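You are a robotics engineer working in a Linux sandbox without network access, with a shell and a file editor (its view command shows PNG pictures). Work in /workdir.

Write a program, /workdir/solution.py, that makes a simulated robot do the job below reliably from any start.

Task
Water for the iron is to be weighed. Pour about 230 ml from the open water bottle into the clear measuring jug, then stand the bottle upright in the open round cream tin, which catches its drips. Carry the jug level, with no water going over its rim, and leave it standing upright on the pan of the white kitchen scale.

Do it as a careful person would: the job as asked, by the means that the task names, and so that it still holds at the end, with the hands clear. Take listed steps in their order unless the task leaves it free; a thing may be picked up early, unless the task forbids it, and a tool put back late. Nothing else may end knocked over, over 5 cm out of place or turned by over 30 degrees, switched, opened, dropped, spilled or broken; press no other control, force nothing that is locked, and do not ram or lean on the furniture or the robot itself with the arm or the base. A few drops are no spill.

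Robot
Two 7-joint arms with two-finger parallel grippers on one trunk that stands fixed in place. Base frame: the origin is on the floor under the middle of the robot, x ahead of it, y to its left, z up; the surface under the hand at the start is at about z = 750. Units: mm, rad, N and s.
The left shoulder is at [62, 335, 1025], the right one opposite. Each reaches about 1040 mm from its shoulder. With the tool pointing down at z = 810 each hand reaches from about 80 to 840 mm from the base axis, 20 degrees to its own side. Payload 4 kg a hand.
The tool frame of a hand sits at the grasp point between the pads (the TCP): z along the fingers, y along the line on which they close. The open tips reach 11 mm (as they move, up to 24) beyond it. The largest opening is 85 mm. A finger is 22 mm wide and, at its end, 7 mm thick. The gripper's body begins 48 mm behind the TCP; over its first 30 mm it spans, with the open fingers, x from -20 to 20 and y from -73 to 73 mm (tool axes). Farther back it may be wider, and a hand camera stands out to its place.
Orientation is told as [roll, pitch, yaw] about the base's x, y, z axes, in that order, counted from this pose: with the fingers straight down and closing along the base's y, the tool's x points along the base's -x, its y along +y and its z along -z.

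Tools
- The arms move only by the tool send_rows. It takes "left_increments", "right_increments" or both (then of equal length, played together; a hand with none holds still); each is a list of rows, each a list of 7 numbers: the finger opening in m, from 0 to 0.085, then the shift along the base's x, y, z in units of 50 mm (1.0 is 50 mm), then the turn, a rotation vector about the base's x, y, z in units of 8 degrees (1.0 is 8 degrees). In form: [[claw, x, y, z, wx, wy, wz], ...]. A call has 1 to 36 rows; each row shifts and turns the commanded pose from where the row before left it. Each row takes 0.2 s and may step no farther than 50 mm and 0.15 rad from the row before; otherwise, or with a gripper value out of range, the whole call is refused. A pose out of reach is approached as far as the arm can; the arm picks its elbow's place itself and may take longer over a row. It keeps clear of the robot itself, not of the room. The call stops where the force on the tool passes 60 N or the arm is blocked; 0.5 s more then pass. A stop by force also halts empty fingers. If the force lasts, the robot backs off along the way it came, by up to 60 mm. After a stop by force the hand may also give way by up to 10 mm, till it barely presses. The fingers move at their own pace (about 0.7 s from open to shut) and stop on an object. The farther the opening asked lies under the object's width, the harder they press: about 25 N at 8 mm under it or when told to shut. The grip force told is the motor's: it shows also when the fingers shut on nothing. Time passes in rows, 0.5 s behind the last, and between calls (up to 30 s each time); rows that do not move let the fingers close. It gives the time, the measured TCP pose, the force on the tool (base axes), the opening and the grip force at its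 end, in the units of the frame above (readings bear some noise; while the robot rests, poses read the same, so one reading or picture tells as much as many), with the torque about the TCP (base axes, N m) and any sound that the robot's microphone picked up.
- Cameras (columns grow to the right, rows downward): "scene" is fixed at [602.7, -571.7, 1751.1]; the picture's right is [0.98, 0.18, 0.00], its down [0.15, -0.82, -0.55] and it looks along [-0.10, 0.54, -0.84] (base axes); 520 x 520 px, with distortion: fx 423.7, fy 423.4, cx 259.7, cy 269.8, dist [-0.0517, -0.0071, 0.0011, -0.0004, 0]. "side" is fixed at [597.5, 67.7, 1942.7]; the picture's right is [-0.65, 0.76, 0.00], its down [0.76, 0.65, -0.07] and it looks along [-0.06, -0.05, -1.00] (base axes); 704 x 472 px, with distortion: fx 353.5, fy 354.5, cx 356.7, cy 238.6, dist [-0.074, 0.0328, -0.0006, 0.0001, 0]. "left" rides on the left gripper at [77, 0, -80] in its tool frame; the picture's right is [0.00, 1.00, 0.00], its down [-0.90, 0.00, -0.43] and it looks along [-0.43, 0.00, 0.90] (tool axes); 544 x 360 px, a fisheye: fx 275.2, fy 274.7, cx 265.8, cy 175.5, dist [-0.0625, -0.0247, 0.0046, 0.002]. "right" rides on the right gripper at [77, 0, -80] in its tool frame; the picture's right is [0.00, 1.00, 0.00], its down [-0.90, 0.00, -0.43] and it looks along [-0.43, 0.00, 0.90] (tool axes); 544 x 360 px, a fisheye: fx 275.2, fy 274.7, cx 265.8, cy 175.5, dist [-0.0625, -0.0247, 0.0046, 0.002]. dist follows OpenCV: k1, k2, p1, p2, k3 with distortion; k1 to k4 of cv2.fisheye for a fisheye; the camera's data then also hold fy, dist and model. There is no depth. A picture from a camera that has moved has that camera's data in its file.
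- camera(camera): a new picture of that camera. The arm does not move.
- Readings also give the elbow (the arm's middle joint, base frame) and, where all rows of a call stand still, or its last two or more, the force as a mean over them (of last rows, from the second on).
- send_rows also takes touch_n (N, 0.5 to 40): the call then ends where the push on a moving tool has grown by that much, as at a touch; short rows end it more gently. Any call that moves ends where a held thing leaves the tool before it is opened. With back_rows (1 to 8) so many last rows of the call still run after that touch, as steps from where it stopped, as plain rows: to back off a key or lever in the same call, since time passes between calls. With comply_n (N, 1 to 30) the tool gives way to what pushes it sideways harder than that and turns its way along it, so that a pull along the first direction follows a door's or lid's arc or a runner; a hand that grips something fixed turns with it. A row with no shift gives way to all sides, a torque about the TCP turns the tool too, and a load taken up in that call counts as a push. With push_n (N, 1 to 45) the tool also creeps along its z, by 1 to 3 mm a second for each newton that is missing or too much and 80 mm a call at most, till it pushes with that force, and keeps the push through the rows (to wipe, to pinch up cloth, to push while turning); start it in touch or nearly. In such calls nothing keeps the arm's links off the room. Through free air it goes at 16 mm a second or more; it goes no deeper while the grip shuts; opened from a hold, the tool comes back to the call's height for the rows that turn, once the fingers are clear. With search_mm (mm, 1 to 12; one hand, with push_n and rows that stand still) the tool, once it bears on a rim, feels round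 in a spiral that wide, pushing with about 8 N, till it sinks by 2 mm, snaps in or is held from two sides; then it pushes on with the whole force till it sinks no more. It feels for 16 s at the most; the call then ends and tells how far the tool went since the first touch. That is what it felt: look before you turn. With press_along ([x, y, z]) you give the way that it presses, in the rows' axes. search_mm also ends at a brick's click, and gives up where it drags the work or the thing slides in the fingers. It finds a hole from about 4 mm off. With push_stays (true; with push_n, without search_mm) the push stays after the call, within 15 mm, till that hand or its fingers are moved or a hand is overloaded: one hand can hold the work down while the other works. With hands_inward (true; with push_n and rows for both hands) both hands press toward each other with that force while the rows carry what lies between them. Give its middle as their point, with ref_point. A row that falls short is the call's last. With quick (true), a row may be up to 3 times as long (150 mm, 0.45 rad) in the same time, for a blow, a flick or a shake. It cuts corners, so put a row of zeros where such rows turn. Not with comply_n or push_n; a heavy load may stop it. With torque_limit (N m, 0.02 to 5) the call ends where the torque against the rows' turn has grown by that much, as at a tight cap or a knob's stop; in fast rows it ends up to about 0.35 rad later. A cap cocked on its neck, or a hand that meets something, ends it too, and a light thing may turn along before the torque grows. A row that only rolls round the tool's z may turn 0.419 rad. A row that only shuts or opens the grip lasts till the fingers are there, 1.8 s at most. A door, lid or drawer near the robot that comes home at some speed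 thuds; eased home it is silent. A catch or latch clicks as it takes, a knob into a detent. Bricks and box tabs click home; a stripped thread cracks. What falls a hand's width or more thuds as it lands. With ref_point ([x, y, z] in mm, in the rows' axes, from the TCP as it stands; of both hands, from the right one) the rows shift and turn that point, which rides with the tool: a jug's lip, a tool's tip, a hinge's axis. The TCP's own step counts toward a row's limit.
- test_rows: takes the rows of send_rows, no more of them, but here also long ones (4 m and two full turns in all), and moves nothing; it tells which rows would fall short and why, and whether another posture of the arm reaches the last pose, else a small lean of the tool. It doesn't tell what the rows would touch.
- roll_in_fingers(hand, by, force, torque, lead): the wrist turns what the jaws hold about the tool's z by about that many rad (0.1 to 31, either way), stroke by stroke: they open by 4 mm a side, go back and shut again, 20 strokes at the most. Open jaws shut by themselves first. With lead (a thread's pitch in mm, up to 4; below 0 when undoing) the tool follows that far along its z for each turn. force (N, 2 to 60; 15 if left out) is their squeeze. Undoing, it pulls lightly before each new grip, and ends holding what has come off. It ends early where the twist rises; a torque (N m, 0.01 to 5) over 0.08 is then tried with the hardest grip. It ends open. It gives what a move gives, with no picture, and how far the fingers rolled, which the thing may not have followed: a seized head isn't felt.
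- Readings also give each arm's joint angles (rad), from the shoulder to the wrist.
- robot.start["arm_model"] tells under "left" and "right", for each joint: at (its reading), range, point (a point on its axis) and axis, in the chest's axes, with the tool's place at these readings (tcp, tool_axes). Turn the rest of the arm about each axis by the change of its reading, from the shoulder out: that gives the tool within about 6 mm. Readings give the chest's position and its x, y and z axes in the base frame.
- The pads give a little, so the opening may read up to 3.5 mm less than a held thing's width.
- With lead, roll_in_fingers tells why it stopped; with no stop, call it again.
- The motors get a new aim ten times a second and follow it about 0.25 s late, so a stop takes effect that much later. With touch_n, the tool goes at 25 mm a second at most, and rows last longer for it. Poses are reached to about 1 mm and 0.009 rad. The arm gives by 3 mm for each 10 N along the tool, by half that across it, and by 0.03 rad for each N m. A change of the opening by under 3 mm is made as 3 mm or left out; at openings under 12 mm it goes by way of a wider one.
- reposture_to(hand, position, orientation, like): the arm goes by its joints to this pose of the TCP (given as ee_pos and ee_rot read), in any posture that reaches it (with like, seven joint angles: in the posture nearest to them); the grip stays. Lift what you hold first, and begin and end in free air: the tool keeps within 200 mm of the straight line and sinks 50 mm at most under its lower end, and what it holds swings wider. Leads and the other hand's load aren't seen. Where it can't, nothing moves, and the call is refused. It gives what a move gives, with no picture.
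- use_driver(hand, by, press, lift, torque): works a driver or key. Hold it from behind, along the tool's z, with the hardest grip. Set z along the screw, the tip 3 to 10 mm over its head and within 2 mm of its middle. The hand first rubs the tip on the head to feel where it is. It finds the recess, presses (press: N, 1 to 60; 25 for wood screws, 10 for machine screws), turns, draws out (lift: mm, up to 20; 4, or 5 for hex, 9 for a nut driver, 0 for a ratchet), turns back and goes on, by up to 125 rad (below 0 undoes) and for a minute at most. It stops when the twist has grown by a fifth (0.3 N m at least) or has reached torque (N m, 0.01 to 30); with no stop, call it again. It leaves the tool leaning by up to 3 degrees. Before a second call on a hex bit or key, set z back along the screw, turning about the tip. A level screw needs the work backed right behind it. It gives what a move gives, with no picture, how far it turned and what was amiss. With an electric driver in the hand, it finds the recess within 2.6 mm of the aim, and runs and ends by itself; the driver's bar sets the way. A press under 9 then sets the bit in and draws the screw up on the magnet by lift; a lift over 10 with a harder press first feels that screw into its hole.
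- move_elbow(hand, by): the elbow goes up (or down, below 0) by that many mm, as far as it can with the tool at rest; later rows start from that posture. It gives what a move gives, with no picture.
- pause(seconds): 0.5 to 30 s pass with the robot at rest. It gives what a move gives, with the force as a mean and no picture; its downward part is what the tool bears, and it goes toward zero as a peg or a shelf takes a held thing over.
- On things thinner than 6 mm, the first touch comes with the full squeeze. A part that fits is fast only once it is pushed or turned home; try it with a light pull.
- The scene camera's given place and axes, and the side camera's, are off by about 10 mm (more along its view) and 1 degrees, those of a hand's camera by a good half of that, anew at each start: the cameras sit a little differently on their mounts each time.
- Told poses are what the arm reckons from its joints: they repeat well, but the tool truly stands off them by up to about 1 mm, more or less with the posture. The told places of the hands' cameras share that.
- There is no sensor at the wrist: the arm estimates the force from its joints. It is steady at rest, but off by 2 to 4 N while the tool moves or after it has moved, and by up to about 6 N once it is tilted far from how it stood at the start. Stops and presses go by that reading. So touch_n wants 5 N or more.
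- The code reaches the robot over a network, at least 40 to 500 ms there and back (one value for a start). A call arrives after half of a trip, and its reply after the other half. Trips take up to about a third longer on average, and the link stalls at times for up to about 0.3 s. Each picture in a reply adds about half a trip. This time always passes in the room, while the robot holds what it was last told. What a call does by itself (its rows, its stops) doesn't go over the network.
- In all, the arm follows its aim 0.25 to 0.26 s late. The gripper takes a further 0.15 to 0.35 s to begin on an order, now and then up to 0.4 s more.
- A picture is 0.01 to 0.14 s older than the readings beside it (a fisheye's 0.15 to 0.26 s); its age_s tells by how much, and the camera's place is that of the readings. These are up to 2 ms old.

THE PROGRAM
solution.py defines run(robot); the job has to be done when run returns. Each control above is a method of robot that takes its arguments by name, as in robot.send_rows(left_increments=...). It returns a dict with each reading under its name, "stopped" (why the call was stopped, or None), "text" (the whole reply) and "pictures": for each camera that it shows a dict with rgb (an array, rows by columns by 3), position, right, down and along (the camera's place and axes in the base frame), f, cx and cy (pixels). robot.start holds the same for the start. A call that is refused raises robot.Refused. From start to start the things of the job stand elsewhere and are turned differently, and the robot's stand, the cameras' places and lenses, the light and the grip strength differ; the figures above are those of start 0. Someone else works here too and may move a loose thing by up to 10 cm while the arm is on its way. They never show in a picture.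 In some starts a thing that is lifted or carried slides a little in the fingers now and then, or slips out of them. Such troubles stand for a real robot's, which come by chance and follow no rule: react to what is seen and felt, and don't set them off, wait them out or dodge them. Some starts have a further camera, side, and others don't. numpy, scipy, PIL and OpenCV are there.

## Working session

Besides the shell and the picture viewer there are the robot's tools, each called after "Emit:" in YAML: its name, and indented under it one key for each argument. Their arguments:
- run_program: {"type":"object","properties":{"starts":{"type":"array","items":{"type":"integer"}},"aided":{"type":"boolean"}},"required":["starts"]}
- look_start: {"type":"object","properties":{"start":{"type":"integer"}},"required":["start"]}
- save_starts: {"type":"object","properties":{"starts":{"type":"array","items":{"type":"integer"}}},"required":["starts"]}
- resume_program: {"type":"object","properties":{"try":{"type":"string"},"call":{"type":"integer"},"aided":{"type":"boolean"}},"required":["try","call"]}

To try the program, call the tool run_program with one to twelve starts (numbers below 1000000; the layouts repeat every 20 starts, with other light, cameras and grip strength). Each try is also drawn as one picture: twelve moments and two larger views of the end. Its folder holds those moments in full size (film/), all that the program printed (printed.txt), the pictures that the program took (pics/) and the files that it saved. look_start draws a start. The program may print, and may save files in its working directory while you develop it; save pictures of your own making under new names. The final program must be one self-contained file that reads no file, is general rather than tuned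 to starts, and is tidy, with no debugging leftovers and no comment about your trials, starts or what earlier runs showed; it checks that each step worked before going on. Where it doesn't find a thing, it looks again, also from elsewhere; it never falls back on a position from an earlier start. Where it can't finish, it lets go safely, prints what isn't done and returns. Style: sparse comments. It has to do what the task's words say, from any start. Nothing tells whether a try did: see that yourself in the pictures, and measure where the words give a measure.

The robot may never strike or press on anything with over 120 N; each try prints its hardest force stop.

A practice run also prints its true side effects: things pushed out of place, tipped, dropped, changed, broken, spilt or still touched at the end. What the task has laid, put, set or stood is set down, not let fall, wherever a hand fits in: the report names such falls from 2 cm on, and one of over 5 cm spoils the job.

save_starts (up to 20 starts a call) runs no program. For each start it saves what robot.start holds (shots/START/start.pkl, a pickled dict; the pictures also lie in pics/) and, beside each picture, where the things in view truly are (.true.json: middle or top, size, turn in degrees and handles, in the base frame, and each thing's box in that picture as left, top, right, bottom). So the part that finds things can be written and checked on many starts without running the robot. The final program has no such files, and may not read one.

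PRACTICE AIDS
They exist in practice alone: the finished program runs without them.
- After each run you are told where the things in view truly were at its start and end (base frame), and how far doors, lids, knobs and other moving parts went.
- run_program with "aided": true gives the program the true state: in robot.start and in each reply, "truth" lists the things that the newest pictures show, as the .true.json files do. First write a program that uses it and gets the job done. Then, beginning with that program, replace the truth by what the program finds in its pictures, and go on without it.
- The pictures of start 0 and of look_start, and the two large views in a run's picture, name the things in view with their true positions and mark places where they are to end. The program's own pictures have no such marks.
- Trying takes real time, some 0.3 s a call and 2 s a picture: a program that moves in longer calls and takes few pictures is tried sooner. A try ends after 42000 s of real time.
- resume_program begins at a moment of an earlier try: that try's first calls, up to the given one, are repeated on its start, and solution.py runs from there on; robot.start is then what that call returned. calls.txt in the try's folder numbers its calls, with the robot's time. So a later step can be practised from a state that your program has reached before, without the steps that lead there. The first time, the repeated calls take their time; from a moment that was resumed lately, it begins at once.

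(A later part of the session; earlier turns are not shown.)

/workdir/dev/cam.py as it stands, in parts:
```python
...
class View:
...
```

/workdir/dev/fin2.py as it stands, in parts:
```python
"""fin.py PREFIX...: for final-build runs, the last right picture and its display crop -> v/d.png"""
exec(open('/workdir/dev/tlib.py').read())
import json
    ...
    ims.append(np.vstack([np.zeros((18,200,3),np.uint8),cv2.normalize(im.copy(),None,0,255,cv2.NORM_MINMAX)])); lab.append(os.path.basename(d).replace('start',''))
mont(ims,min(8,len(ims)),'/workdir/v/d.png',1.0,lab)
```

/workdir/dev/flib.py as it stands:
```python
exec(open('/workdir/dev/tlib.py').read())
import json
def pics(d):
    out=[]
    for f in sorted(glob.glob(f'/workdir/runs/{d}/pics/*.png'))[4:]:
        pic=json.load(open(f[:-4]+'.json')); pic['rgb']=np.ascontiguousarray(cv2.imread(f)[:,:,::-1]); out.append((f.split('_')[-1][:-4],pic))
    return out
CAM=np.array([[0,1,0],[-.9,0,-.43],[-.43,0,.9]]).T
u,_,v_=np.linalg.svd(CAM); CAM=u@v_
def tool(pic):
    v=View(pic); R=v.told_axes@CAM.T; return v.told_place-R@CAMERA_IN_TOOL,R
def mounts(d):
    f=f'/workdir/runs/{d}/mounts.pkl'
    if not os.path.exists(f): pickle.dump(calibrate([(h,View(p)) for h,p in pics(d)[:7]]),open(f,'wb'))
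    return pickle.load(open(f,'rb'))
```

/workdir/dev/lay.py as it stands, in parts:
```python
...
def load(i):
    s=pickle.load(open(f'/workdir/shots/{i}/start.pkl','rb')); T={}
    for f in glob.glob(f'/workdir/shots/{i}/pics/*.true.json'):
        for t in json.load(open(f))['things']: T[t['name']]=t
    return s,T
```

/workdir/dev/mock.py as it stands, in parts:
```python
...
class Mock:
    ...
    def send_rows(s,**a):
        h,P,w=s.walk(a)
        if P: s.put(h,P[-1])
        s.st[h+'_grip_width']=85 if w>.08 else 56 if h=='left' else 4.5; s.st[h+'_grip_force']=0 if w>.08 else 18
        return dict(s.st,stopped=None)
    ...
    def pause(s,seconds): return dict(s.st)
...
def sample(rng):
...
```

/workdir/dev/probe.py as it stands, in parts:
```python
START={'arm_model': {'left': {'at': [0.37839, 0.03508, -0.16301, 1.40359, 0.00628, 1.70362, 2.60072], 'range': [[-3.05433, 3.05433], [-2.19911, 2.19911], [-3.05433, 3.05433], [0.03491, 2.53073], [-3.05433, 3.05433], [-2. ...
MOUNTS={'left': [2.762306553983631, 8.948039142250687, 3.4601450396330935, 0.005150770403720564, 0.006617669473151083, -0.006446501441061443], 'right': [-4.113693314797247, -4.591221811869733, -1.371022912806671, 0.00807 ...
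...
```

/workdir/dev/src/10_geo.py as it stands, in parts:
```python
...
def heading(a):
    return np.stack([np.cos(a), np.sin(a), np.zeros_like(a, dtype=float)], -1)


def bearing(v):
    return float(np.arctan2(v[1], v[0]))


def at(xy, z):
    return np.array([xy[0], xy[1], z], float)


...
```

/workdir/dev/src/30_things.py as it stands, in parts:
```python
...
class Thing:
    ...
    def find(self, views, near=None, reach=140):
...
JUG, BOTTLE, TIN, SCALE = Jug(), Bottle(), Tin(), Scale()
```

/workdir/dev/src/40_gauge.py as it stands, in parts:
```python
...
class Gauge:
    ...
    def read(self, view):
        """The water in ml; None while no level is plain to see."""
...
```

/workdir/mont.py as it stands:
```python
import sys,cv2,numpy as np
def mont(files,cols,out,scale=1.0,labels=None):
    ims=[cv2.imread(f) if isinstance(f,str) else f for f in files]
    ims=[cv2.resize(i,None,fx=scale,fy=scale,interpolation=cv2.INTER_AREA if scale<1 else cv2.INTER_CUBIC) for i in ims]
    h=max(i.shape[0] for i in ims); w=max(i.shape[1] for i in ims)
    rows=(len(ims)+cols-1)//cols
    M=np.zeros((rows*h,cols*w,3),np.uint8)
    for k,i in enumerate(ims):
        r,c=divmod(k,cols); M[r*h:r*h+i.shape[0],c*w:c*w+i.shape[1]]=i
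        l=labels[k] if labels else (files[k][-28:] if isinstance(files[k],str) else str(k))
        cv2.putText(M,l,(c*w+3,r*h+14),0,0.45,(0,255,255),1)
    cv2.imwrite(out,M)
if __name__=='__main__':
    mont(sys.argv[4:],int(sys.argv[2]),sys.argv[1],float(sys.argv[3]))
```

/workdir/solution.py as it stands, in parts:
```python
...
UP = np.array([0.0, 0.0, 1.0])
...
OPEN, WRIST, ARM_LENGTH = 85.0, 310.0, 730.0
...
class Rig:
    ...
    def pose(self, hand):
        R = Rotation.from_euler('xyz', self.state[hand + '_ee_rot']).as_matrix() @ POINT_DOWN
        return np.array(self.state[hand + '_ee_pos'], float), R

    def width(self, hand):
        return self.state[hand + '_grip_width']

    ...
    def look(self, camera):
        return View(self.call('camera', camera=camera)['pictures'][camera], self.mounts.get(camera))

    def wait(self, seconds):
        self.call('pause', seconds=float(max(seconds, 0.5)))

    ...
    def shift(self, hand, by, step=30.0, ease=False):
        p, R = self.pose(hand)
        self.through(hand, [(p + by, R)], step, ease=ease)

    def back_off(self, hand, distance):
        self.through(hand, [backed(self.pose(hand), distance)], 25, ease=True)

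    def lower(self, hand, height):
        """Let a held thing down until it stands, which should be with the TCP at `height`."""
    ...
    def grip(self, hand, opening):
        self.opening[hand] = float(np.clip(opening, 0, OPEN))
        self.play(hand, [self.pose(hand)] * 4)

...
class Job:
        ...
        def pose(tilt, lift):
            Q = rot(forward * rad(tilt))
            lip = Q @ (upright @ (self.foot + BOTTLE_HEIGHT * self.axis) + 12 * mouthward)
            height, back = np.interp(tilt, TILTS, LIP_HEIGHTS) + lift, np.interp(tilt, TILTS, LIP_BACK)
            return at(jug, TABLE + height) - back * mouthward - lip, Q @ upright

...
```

View /workdir/v/a.png

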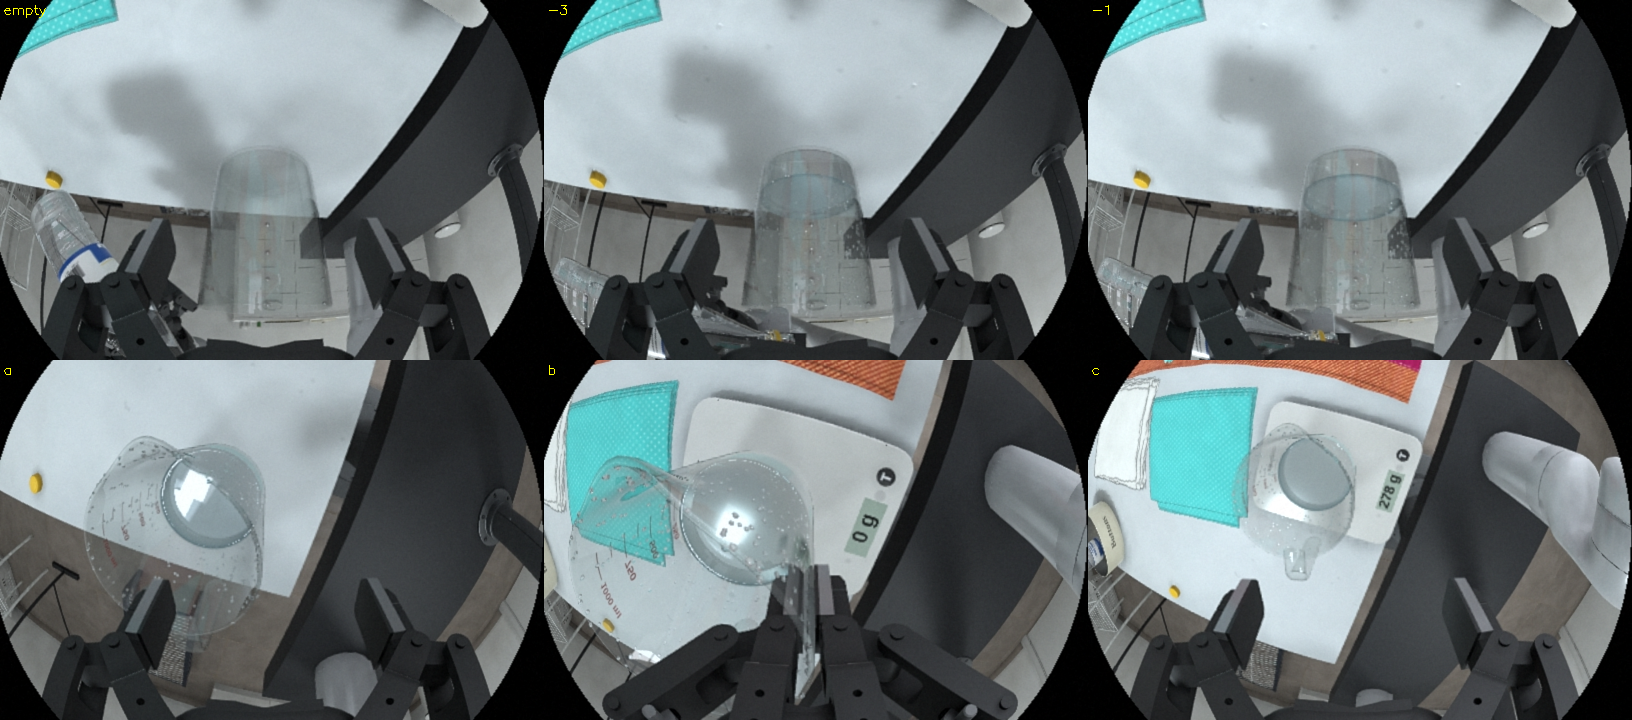

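View /workdir/runs/034_start1003/film.png

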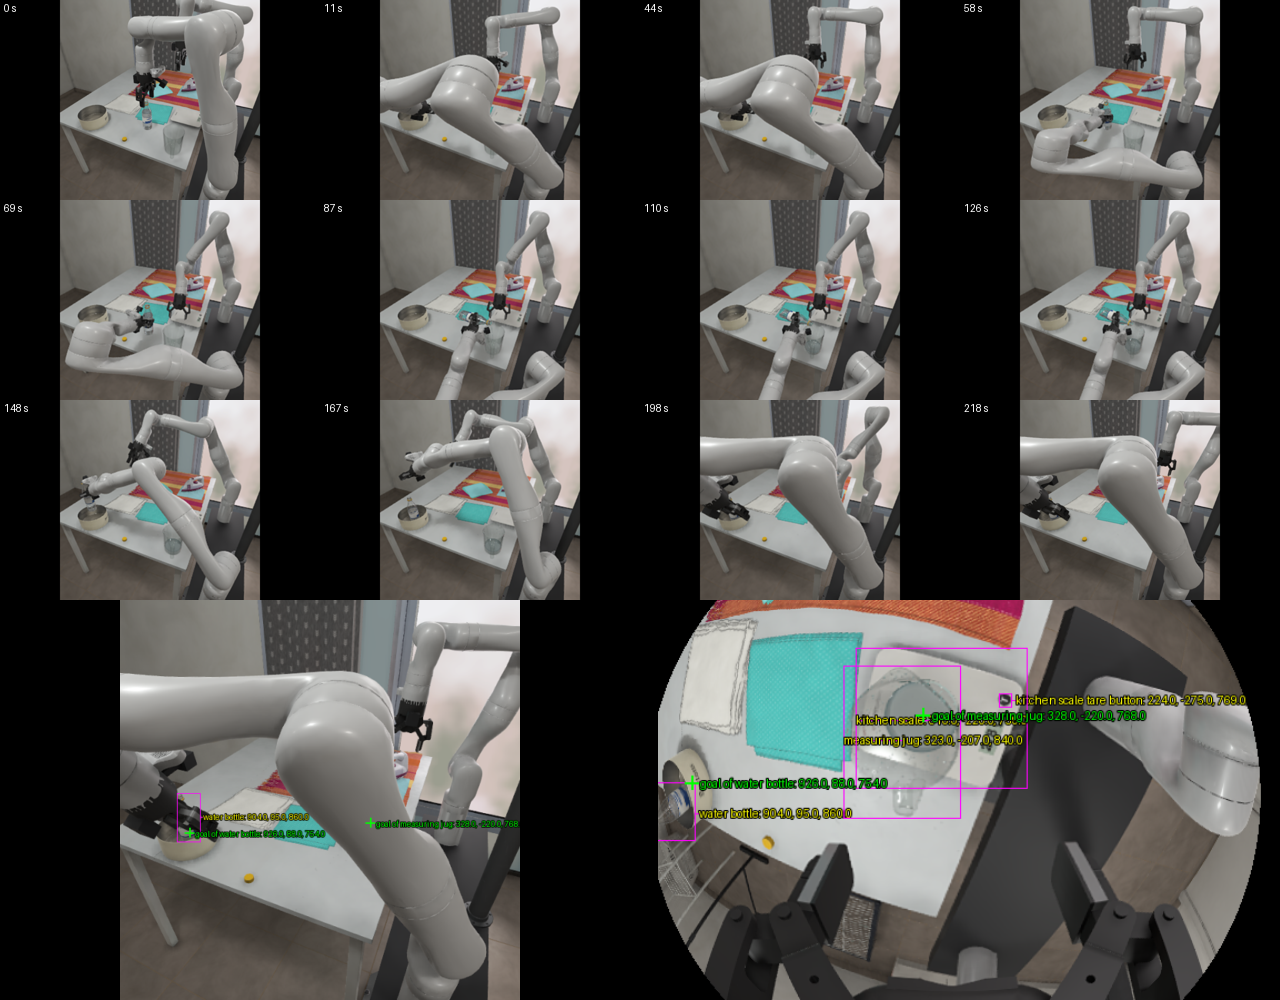

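```bash
cd /workdir/dev; cat probe.py | head -40; for s in 1072 1164 1216; do tail -1 /workdir/runs/034_start$s/calls.txt; done; python3 - <<'EOF'
exec(open('/workdir/dev/flib.py').read())
for s in (1003,1072,1164,1216):
    p,R=tool(pics(f'034_start{s}')[-1][1]); print(s,p,R[:,2],np.degrees(bearing(-R[:,0])))
EOF
```

```text
START={'arm_model': {'left': {'at': [0.37839, 0.03508, -0.16301, 1.40359, 0.00628, 1.70362, 2.60072], 'range': [[-3.05433, 3.05433], [-2.19911, 2.19911], [-3.05433, 3.05433], [0.03491, 2.53073], [-3.05433, 3.05433], [-2.04204, 2.04204], [-3.05433, 3.05433]], 'point': [[60.0, 330.0, -128.4], [62.0, 335.0, 0.0], [71.2, 338.2, 210.3], [74.8, 330.0, 420.5], [248.6, 218.2, 448.1], [338.6, 164.0, 462.1], [338.5, 164.0, 294.7]], 'axis': [[0.0, 0.0, -1.0], [0.3694, 0.9293, 0.0], [0.0326, -0.013, 0.9994], [0.5153, 0.857, -0.0057], [0.8499, -0.5101, 0.1322], [0.5146, 0.8575, 0.0005], [0.0001, 0.0005, -1.0]], 'slides': [False, False, False, False, False, False, False], 'tcp': [338.5, 164.0, 152.6], 'tool_axes': [[-1.0, -0.0003, -0.0001], [-0.0003, 1.0, 0.0005], [0.0001, 0.0005, -1.0]]}, 'right': {'at': [0.63198, 0.15219, -0.01204, 1.35979, 0.00175, 1.62944, 2.49757], 'range': [[-3.05433, 3.05433], [-2.19911, 2.19911], [-3.05433, 3.05433], [0.03491, 2.53073], [-3.05433, 3.05433], [-2.04204, 2.04204], [-3.05433, 3.05433]], 'point': [[60.0, -330.0, -128.4], [63.2, -334.3, 0.0], [92.7, -320.7, 207.9], [114.6, -296.7, 415.9], [277.2, -166.7, 428.2], [361.7, -103.1, 434.4], [361.6, -103.0, 267.0]], 'axis': [[0.0, 0.0, 1.0], [-0.5907, 0.8069, 0.0], [-0.1223, -0.0895, -0.9885], [-0.6002, 0.7998, 0.0018], [-0.7985, -0.5991, -0.0589], [-0.6002, 0.7999, 0.0001], [-0.0002, -0.0002, 1.0]], 'slides': [False, False, False, False, False, False, False], 'tcp': [361.6, -102.9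, 124.9], 'tool_axes': [[-1.0, 0.0003, -0.0002], [0.0003, 1.0, 0.0002], [0.0002, 0.0002, -1.0]]}}, 'chest position': [-0.0, -0.1, 1024.7], 'chest axes': [[1.0, -0.0002, 0.0], [0.0002, 1.0, 0.0], [0.0, 0.0, 1.0]]}
MOUNTS={'left': [2.762306553983631, 8.948039142250687, 3.4601450396330935, 0.005150770403720564, 0.006617669473151083, -0.006446501441061443], 'right': [-4.113693314797247, -4.591221811869733, -1.371022912806671, 0.00807462409865325, 0.012593762161473883, 0.0098178119190652]}
PLACES={'jug': [433.2881418932155, 114.23244305898899, 4.976641660703783], 'bottle': [926.749302492102, 120.57423860865006, 0.0], 'tin': [937.0500000000001, 117.24999999999999, 0.0], 'scale': [360.4, -170.24999999999994, 0.0045]}
def run(robot):
    robot.start.update({k:v for k,v in START.items() if k not in robot.start or k=='arm_model'})
    job=Job(robot); rig,room=job.rig,job.room
    rig.mounts={k:np.array(v) for k,v in MOUNTS.items()}
    for t in (JUG,BOTTLE,TIN,SCALE): job.places[t]=np.array(PLACES[t.name])
    room.floor[BOTTLE]=TIN_FLOOR; JUG.water=230.
    job.release('right',170)
    home=job.places[JUG].copy()
    _cj=Job.carry_jug; TODO=[]
    def jug():
        rig.look('right'); t=[t for t in rig.state['truth'] if 'jug' in t['name']][0]; return t
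    def cj(self,xy,height,step,**g):
        if g and TODO:
            TODO.pop(); z=rig.pose('right')[0][2]
            rig.lower('right',z-OVER_TABLE); rig.grip('right',20); rig.shift('right',(z-rig.pose('right')[0][2])*UP); rig.grip('right',0); print('slid to table',end=' ')
        try: _cj(self,xy,height,step,**g)
        finally:
            t=jug(); print('(%.0f %d w%.1f F%s)'%(rig.pose('right')[0][2]-t['centre'][2]-72.5+PINCH_DEPTH,t['tilt'],rig.width('right'),rig.state['right_force']),end=' ')
    Job.carry_jug=cj
    def back():
        if not job.held['right']: job.take_jug(); _cj(job,job.jug_foot(),OVER_SCALE,8)
        _cj(job,home,OVER_SCALE,20); job.put_jug_down(); room.confirm(JUG,[rig.look('right')])
    try:
        for i in range(4):
            if i%2==0: TODO.append(1)
            job.persist(job.weigh); print('on')
            if i<3: job.persist(back); print('back')
    except Trouble as e: print('gave up',e)
    pickle.dump(LOG, open('log.pkl', 'wb')); open('moves.txt', 'w').write('\n'.join(CALLS) + '\n'); open('notes.txt', 'w').write('\n'.join(NOTES) + '\n')
116 216.3 s send_rows
107 213.0 s send_rows
110 218.7 s send_rows
1003 [ 260.3 -242.6 1052.6] [ 0.1  0.  -1. ] 106.76411992617369
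1072 [ 295.3 -179.8 1049. ] [ 0.   0.1 -1. ] 155.3708765778509
1164 [ 300.1 -284.  1048.5] [ 0.   0.1 -1. ] 156.56081028733365
1216 [ 443.  -188.2 1056.4] [-0.   0.1 -1. ] 15.099375167394975
```

```bash
cd /workdir/dev; cat > look_probe.py <<'EOF'
def run(robot):
    robot.camera(camera='right')
    robot.pause(seconds=3)
    robot.camera(camera='right')
    for _ in range(2):
        robot.send_rows(right_increments=[[0.085, -0.5, 0, 0, 0, 0, 0]] * 2)
        robot.pause(seconds=2)
        robot.camera(camera='right')
EOF
cp look_probe.py ../solution.py
```

```text
(no output)
```

Emit:
resume_program:
  try: "034_start1003"
  call: 109

```text
start 1003: the program ran to its end; ended at 231 s after 9 calls; force stops 0; side effects: none; picture: runs/035_start1003/film.png
truly, at the start (base frame, mm): water bottle middle [539.0, -14.0, 856.0], turned -106.0 degrees; measuring jug middle [310.0, 108.0, 822.0], turned 106.0 degrees; button tin top [926.0, 88.0, 754.0], turned -58.0 degrees; kitchen scale pan top [328.0, -220.0, 768.0], turned -90.0 degrees; lid middle [620.0, 150.0, 756.0], turned -90.0 degrees; kitchen scale middle [310.0, -220.0, 759.0], turned -90.0 degrees
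truly, at the end (base frame, mm): water bottle middle [904.0, 95.0, 860.0], turned -31.0 degrees; measuring jug middle [323.0, -207.0, 840.0], turned 104.0 degrees; button tin top [926.0, 88.0, 754.0], turned -58.0 degrees; kitchen scale pan top [328.0, -220.0, 768.0], turned -90.0 degrees; kitchen scale tare button middle [224.0, -275.0, 769.0], slid to -0.0 (shut 0.0, open 2.0); kitchen scale middle [310.0, -220.0, 759.0], turned -90.0 degrees
truly, parts that move: kitchen scale tare button slides from 0 (shut) to 2 (open) mm: -0 at the start, -0 to -0 on the way, -0 at the end; iron steam knob turns from 0 (shut) to 90 (open) degrees: 0 at the start, 0 to 0 on the way, 0 at the end; iron filler flap turns from 0 (shut) to 100 (open) degrees: -0 at the start, -0 to -0 on the way, -0 at the end; iron spray button slides from 0 (shut) to 5 (open) mm: -0 at the start, -0 to -0 on the way, -0 at the end
```

```bash
cd /workdir/dev; cat > disp.py <<'EOF'
"""disp.py RUN...: display crops of every right picture of resumed look-only runs"""
exec(open('/workdir/dev/tlib.py').read())
import json
ims=[];lab=[]
for d in sys.argv[1:]:
    for f in sorted(glob.glob(f'/workdir/runs/{d}/pics/*_right.png'))[-4:]:
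        pic=json.load(open(f[:-4]+'.json')); pic['rgb']=cv2.imread(f)[:,:,::-1]; v=View(pic)
        s=SCALE.find([v],np.array([360,-120,0.]),200)
        if s is None: im=np.zeros((90,200,3),np.uint8)
        else:
            u,w=np.meshgrid(np.arange(40,-40,-.4),np.arange(-68,-104,-.4))
            im=v.sample(v.rgb,at(s,768)+w[...,None]*heading(s[2])+u[...,None]*heading(s[2]+np.pi/2))[:,:,::-1]
        ims.append(np.vstack([np.zeros((18,200,3),np.uint8),cv2.normalize(im.copy(),None,0,255,cv2.NORM_MINMAX),cv2.resize(pic['rgb'][:,:,::-1],(200,132),interpolation=cv2.INTER_AREA)])); lab.append(d.replace('start','')+' '+os.path.basename(f)[:3])
mont(ims,4,'/workdir/v/d.png',1.0,lab)
EOF
python3 disp.py 035_start1003
```

```text
(no output)
```

View /workdir/v/d.png

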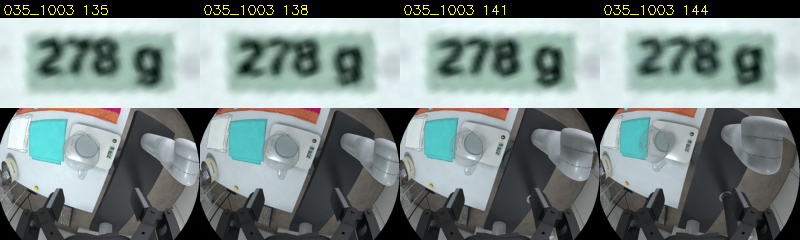

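```bash
cd /workdir/dev; python3 - <<'EOF'
exec(open('flib.py').read())
M=mounts('034_start1003')
start=open('probe.py').read().split('\n')[1]
open('probe2.py','w').write('\n'+start+'\nMOUNTS='+repr({k:v.tolist() for k,v in M.items()})+'''
def run(robot):
    robot.start.update({k:v for k,v in START.items() if k not in robot.start or k=='arm_model'})
    job=Job(robot); rig,room=job.rig,job.room
    rig.mounts={k:np.array(v) for k,v in MOUNTS.items()}
    rig.look('right'); print([t for t in rig.state.get('truth',[]) if 'jug' in t['name'] or 'bottle' in t['name'] or 'pan' in t['name']])
    top=rig.pose('right')
    rig.shift('right',-60*UP); rig.back_off('right',-170); rig.grip('right',0); z=rig.pose('right')[0][2]
    rig.wait(2); rig.look('right'); print(rig.width('right'),rig.state['right_force'])
    rig.shift('right',30*UP,8,True); rig.wait(2); rig.look('right'); print(rig.state['right_force'])
    rig.lower('right',z); rig.grip('right',OPEN); rig.wait(1); rig.look('right'); rig.back_off('right',170); rig.wait(2); rig.look('right')
''')
EOF
cat src/*.py probe2.py > ../solution.py; python3 -m py_compile ../solution.py
```

```text
(no output)
```

Emit:
resume_program:
  try: "034_start1003"
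  call: 109
  aided: true

```text
start 1003: the program ran to its end; ended at 248 s after 17 calls; force stops 0; side effects: none; picture: runs/036_start1003/film.png
truly, at the start (base frame, mm): water bottle middle [539.0, -14.0, 856.0], turned -106.0 degrees; measuring jug middle [310.0, 108.0, 822.0], turned 106.0 degrees; button tin top [926.0, 88.0, 754.0], turned -58.0 degrees; kitchen scale pan top [328.0, -220.0, 768.0], turned -90.0 degrees; lid middle [620.0, 150.0, 756.0], turned -90.0 degrees; kitchen scale middle [310.0, -220.0, 759.0], turned -90.0 degrees
truly, at the end (base frame, mm): water bottle middle [904.0, 95.0, 860.0], turned -31.0 degrees; measuring jug middle [322.0, -207.0, 840.0], turned 104.0 degrees; kitchen scale pan top [328.0, -220.0, 768.0], turned -90.0 degrees; kitchen scale tare button middle [224.0, -275.0, 769.0], slid to -0.0 (shut 0.0, open 2.0); kitchen scale middle [310.0, -220.0, 759.0], turned -90.0 degrees; top dotted square middle [566.0, -193.0, 755.0], its own corners [[428.0, -106.0, 754.0], [460.0, -307.0, 755.0], [700.0, -282.0, 755.0], [679.0, -75.0, 753.0]], 100% lying open; dotted square middle [565.0, -187.0, 753.0], its own corners [[444.0, -85.0, 752.0], [463.0, -313.0, 754.0], [700.0, -288.0, 753.0], [653.0, -64.0, 752.0]], 100% lying open; dotted square middle [567.0, -195.0, 754.0], its own corners [[430.0, -107.0, 753.0], [460.0, -311.0, 754.0], [701.0, -287.0, 754.0], [678.0, -76.0, 752.0]], 100% lying open; dotted square middle [566.0, -198.0, 752.0], its own corners [[429.0, -107.0, 751.0], [458.0, -321.0, 752.0], [698.0, -290.0, 751.0], [677.0, -76.0, 751.0]], 100% lying open; dotted square middle [565.0, -188.0, 752.0], its own corners [[444.0, -84.0, 751.0], [467.0, -319.0, 752.0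], [703.0, -288.0, 752.0], [648.0, -61.0, 751.0]], 100% lying open; dotted square middle [567.0, -197.0, 753.0], its own corners [[429.0, -105.0, 751.0], [460.0, -317.0, 753.0], [702.0, -291.0, 753.0], [678.0, -75.0, 751.0]], 100% lying open; dotted square middle [565.0, -184.0, 751.0], its own corners [[443.0, -80.0, 750.0], [466.0, -315.0, 751.0], [702.0, -283.0, 751.0], [651.0, -58.0, 750.0]], 100% lying open; dotted square middle [566.0, -197.0, 750.0], its own corners [[431.0, -104.0, 750.0], [456.0, -319.0, 750.0], [701.0, -292.0, 750.0], [676.0, -74.0, 750.0]], 100% lying open
truly, parts that move: kitchen scale tare button slides from 0 (shut) to 2 (open) mm: -0 at the start, -0 to -0 on the way, -0 at the end; iron filler flap turns from 0 (shut) to 100 (open) degrees: -0 at the start, -0 to -0 on the way, -0 at the end; iron steam knob turns from 0 (shut) to 90 (open) degrees: 0 at the start, 0 to 0 on the way, 0 at the end
[{'name': 'water bottle', 'centre': [904.0, 95.0, 860.0], 'size': [64.0, 64.0, 213.0], 'yaw': -31.0, 'tilt': 0, 'foot_top_z': [754.0, 967.0]}, {'name': 'measuring jug', 'centre': [323.0, -207.0, 840.0], 'size': [173.0, 120.0, 145.0], 'yaw': 104.0, 'tilt': 0, 'foot_top_z': [768.0, 913.0], 'handles': [[304.0, -129.0, 848.0]]}, {'name': 'kitchen scale pan', 'top': [328.0, -220.0, 768.0], 'size': [146.0, 140.0], 'yaw': -90.0}]
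5.1 [0.7, 0.0, 0.5]
[0.2, 0.1, -4.4]
```

```bash
cd /workdir/dev; cp final_v4.py ../solution.py; python3 disp.py 036_start1003
```

```text
(no output)
```

View /workdir/v/d.png

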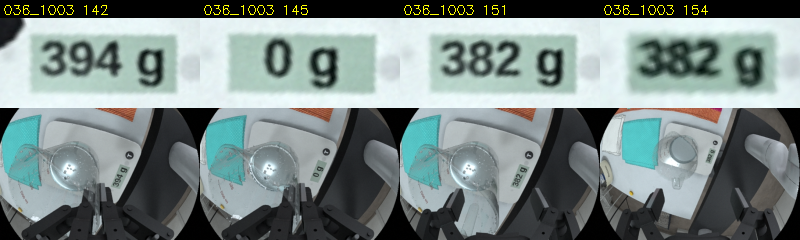

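```bash
cd /workdir/dev; cp look_probe.py ../solution.py
```

```text
(no output)
```

Emit:
resume_program:
  try: "034_start1072"
  call: 116

```text
start 1072: the program ran to its end; ended at 228 s after 9 calls; force stops 0; side effects: none; picture: runs/037_start1072/film.png
truly, at the start (base frame, mm): water bottle middle [627.0, 125.0, 856.0], turned -60.0 degrees; measuring jug middle [399.0, 171.0, 822.0], turned -28.0 degrees; button tin top [838.0, 169.0, 754.0], turned -76.0 degrees; kitchen scale pan top [328.0, -120.0, 768.0], turned -90.0 degrees; kitchen scale middle [310.0, -120.0, 759.0], turned -90.0 degrees; kitchen scale tare button middle [224.0, -175.0, 769.0], slid to -0.0 (shut 0.0, open 2.0); top dotted square middle [566.0, -93.0, 755.0], its own corners [[428.0, -6.0, 754.0], [460.0, -207.0, 755.0], [700.0, -182.0, 755.0], [679.0, 25.0, 753.0]], 100% lying open; dotted square middle [565.0, -87.0, 753.0], its own corners [[444.0, 15.0, 752.0], [463.0, -213.0, 754.0], [700.0, -188.0, 753.0], [653.0, 36.0, 752.0]], 100% lying open; dotted square middle [567.0, -95.0, 754.0], its own corners [[430.0, -7.0, 753.0], [460.0, -211.0, 754.0], [701.0, -187.0, 754.0], [678.0, 24.0, 752.0]], 100% lying open; dotted square middle [565.0, -88.0, 752.0], its own corners [[444.0, 16.0, 751.0], [467.0, -219.0, 752.0], [703.0, -188.0, 752.0], [648.0, 39.0, 751.0]], 100% lying open; dotted square middle [567.0, -97.0, 753.0], its own corners [[429.0, -5.0, 751.0], [460.0, -217.0, 753.0], [702.0, -191.0, 753.0], [678.0, 25.0, 751.0]], 100% lying open; dotted square middle [566.0, -98.0, 752.0], its own corners [[429.0, -7.0, 751.0], [458.0, -221.0, 752.0], [698.0, -190.0, 751.0], [677.0, 24.0, 751.0]], 100% lying open; dotted square middle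 [565.0, -84.0, 751.0], its own corners [[443.0, 20.0, 750.0], [466.0, -215.0, 751.0], [702.0, -183.0, 751.0], [651.0, 42.0, 750.0]], 100% lying open; dotted square middle [566.0, -97.0, 750.0], its own corners [[431.0, -4.0, 750.0], [456.0, -219.0, 750.0], [701.0, -192.0, 750.0], [676.0, 26.0, 750.0]], 100% lying open
truly, at the end (base frame, mm): water bottle middle [829.0, 171.0, 860.0], turned 16.0 degrees; measuring jug middle [338.0, -126.0, 840.0], turned -26.0 degrees; button tin top [838.0, 169.0, 754.0], turned -76.0 degrees; kitchen scale pan top [328.0, -120.0, 768.0], turned -90.0 degrees; kitchen scale tare button middle [224.0, -175.0, 769.0], slid to -0.0 (shut 0.0, open 2.0); kitchen scale middle [310.0, -120.0, 759.0], turned -90.0 degrees; lid middle [620.0, 250.0, 756.0], turned -90.0 degrees
truly, parts that move: kitchen scale tare button slides from 0 (shut) to 2 (open) mm: -0 at the start, -0 to -0 on the way, -0 at the end; iron filler flap turns from 0 (shut) to 100 (open) degrees: -0 at the start, -0 to -0 on the way, -0 at the end; iron steam knob turns from 0 (shut) to 90 (open) degrees: 0 at the start, 0 to 0 on the way, 0 at the end; iron spray button slides from 0 (shut) to 5 (open) mm: -0 at the start, -0 to -0 on the way, -0 at the end
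```

Emit:
resume_program:
  try: "034_start1164"
  call: 107

```text
start 1164: the program ran to its end; ended at 225 s after 9 calls; force stops 0; side effects: none; picture: runs/038_start1164/film.png
truly, at the start (base frame, mm): water bottle middle [502.0, 124.0, 856.0], turned -170.0 degrees; measuring jug middle [306.0, 129.0, 822.0], turned 158.0 degrees; button tin top [912.0, 82.0, 754.0], turned -28.0 degrees; kitchen scale pan top [328.0, -220.0, 768.0], turned -90.0 degrees; lid middle [620.0, 150.0, 756.0], turned -90.0 degrees
truly, at the end (base frame, mm): water bottle middle [903.0, 84.0, 860.0], turned -92.0 degrees; measuring jug middle [315.0, -215.0, 840.0], turned 159.0 degrees; button tin top [912.0, 82.0, 754.0], turned -28.0 degrees; kitchen scale pan top [328.0, -220.0, 768.0], turned -90.0 degrees; kitchen scale tare button middle [224.0, -275.0, 769.0], slid to -0.0 (shut 0.0, open 2.0); kitchen scale middle [310.0, -220.0, 759.0], turned -90.0 degrees
truly, parts that move: kitchen scale tare button slides from 0 (shut) to 2 (open) mm: -0 at the start, -0 to -0 on the way, -0 at the end; iron steam knob turns from 0 (shut) to 90 (open) degrees: 0 at the start, 0 to 0 on the way, 0 at the end; iron filler flap turns from 0 (shut) to 100 (open) degrees: -0 at the start, -0 to -0 on the way, -0 at the end; iron spray button slides from 0 (shut) to 5 (open) mm: -0 at the start, -0 to -0 on the way, -0 at the end
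```

Emit:
resume_program:
  try: "034_start1216"
  call: 110

```text
start 1216: the program ran to its end; ended at 231 s after 9 calls; force stops 0; side effects: none; picture: runs/039_start1216/film.png
truly, at the start (base frame, mm): water bottle middle [538.0, 184.0, 856.0], turned -62.0 degrees; measuring jug middle [367.0, 156.0, 822.0], turned 179.0 degrees; button tin top [981.0, 209.0, 754.0], turned 174.0 degrees; kitchen scale pan top [428.0, -120.0, 768.0], turned -90.0 degrees; kitchen scale middle [410.0, -120.0, 759.0], turned -90.0 degrees; kitchen scale tare button middle [324.0, -175.0, 769.0], slid to -0.0 (shut 0.0, open 2.0); top dotted square middle [666.0, -93.0, 755.0], its own corners [[528.0, -6.0, 754.0], [560.0, -207.0, 755.0], [800.0, -182.0, 755.0], [779.0, 25.0, 753.0]], 100% lying open; dotted square middle [665.0, -87.0, 753.0], its own corners [[544.0, 15.0, 752.0], [563.0, -213.0, 754.0], [800.0, -188.0, 753.0], [753.0, 36.0, 752.0]], 100% lying open; dotted square middle [667.0, -95.0, 754.0], its own corners [[530.0, -7.0, 753.0], [560.0, -211.0, 754.0], [801.0, -187.0, 754.0], [778.0, 24.0, 752.0]], 100% lying open; dotted square middle [665.0, -88.0, 752.0], its own corners [[544.0, 16.0, 751.0], [567.0, -219.0, 752.0], [803.0, -188.0, 752.0], [748.0, 39.0, 751.0]], 100% lying open; dotted square middle [667.0, -97.0, 753.0], its own corners [[529.0, -5.0, 751.0], [560.0, -217.0, 753.0], [802.0, -191.0, 753.0], [778.0, 25.0, 751.0]], 100% lying open; dotted square middle [666.0, -98.0, 752.0], its own corners [[529.0, -7.0, 751.0], [558.0, -221.0, 752.0], [798.0, -190.0, 751.0], [777.0, 24.0, 751.0]], 100% lying open; dotted square middle [665.0, -84.0, 751.0], its own corners [[543.0, 20.0, 750.0], [566.0, -215.0, 751.0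], [802.0, -183.0, 751.0], [751.0, 42.0, 750.0]], 100% lying open; dotted square middle [666.0, -97.0, 750.0], its own corners [[531.0, -4.0, 750.0], [556.0, -219.0, 750.0], [801.0, -192.0, 750.0], [776.0, 26.0, 750.0]], 100% lying open
truly, at the end (base frame, mm): water bottle middle [965.0, 211.0, 860.0], turned 9.0 degrees; measuring jug middle [412.0, -122.0, 840.0], turned -176.0 degrees; button tin top [981.0, 209.0, 754.0], turned 174.0 degrees; kitchen scale pan top [428.0, -120.0, 768.0], turned -90.0 degrees; kitchen scale tare button middle [324.0, -175.0, 769.0], slid to -0.0 (shut 0.0, open 2.0); kitchen scale middle [410.0, -120.0, 759.0], turned -90.0 degrees
truly, parts that move: kitchen scale tare button slides from 0 (shut) to 2 (open) mm: -0 at the start, -0 to -0 on the way, -0 at the end; iron filler flap turns from 0 (shut) to 100 (open) degrees: -0 at the start, -0 to -0 on the way, -0 at the end; iron steam knob turns from 0 (shut) to 90 (open) degrees: 0 at the start, 0 to 0 on the way, 0 at the end; iron spray button slides from 0 (shut) to 5 (open) mm: -0 at the start, -0 to -0 on the way, -0 at the end
```

```bash
cd /workdir/dev; cp final_v4.py ../solution.py; python3 disp.py $(cd ../runs; ls -d 03[7-9]_*)
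```

```text
(no output)
```

View /workdir/v/d.png

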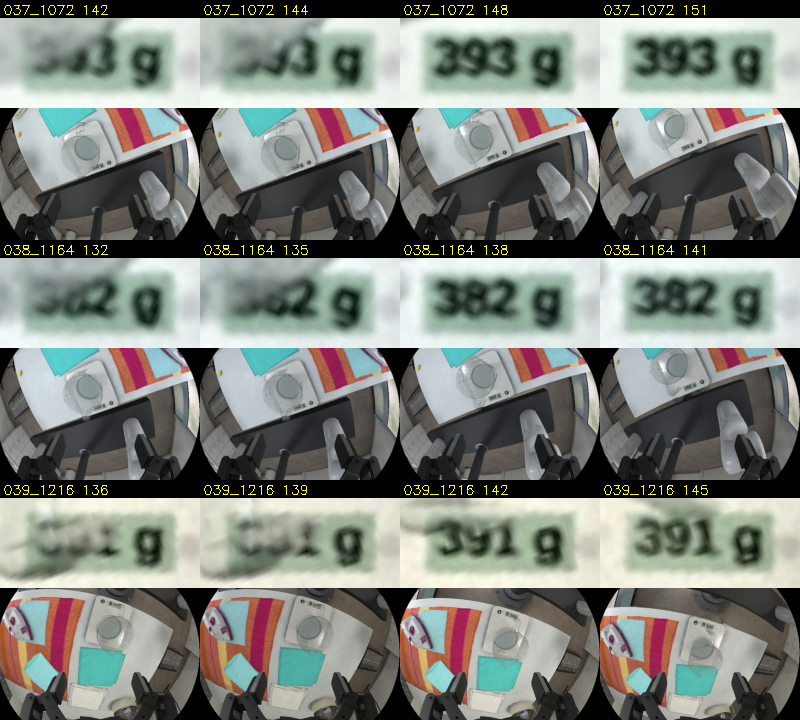

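```bash
cd /workdir/dev; cmp ../solution.py final_v4.py && cmp ../solution.py ../runs/034_start1003/solution.py && echo "solution.py = tested build"; grep -n '#' ../solution.py | cut -c1-150; cat > t41.py <<'EOF'
exec(open('flib.py').read())
ims=[];lab=[]
for d,idx in (('034_start1050',range(9,15)),('034_start1026',range(10,16)),('034_start1238',range(13,19))):
    P=pics(d)
    for i in idx: ims.append(P[i][1]['rgb'][:,:,::-1].copy()); lab.append(f'{d[9:]} {i} {P[i][0]}')
mont(ims,6,'/workdir/v/a.png',0.5,lab)
EOF
python3 t41.py
```

```text
solution.py = tested build
31:# Geometry
147:# Cameras
329:# The things: their shapes, and finding them in pictures
404:    posts = ()  # upright cylinders that enclose it: (offset along the yaw, radius, height)
559:# The bottle in the hand, and the water in the jug
562:BOTTLE_GRIP, LEAST_WIDTH = 54.0, 56.0  # squeezed narrower than that, the thin bottle keeps a dent
565:RING_OFFSET = np.array([0.0, 0.0, 8.0])  # the pads' middle lies beyond the TCP
644:        # The near line shares the floor line's error of range, so it counts for more.
648:# Robot
761:# Keeping clear of things
862:    # Looking
917:# The job
929:OVER_TABLE, OVER_SCALE = 40.0, 64.0  # so low that a jug that slides down lands before it leaves the pinch
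939:        self.onsets = []  # for each level reading, the tilt at which the flow would have begun
964:    # The bottle in the left hand
1036:    # Pouring
1133:    # The bottle into the tin
1174:    # The jug onto the scale
1291:    # When something goes wrong
```

View /workdir/v/a.png

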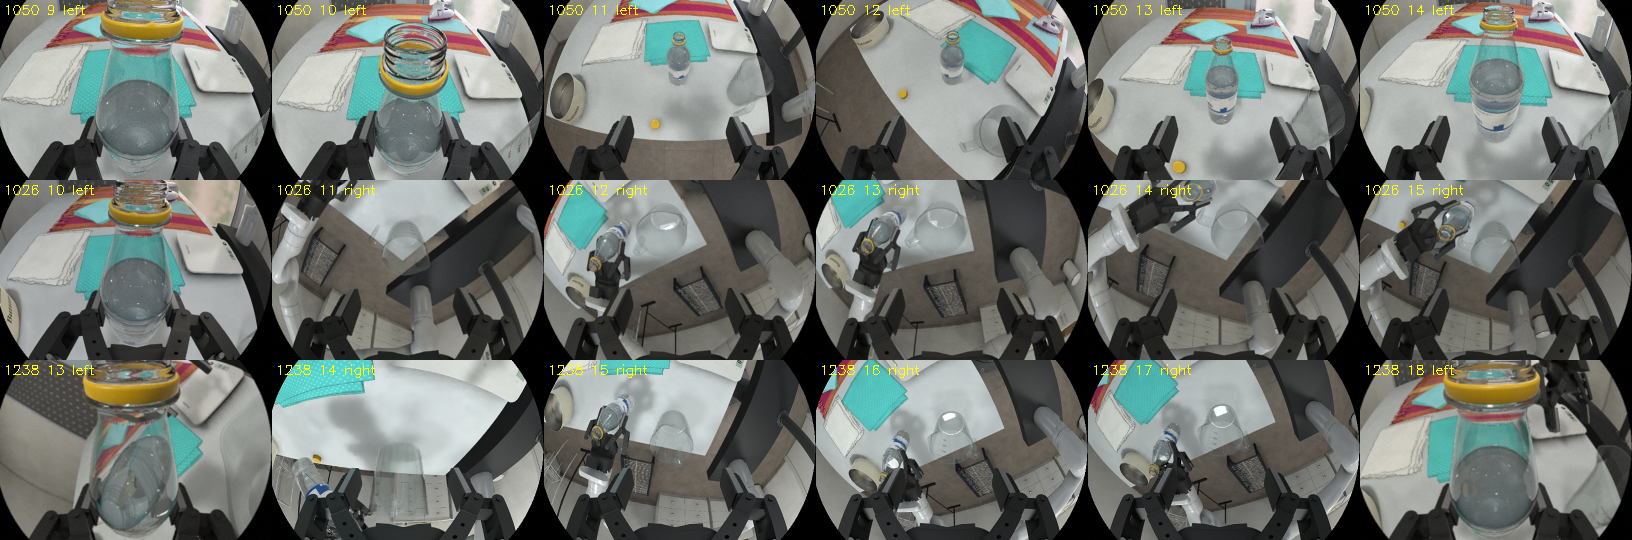

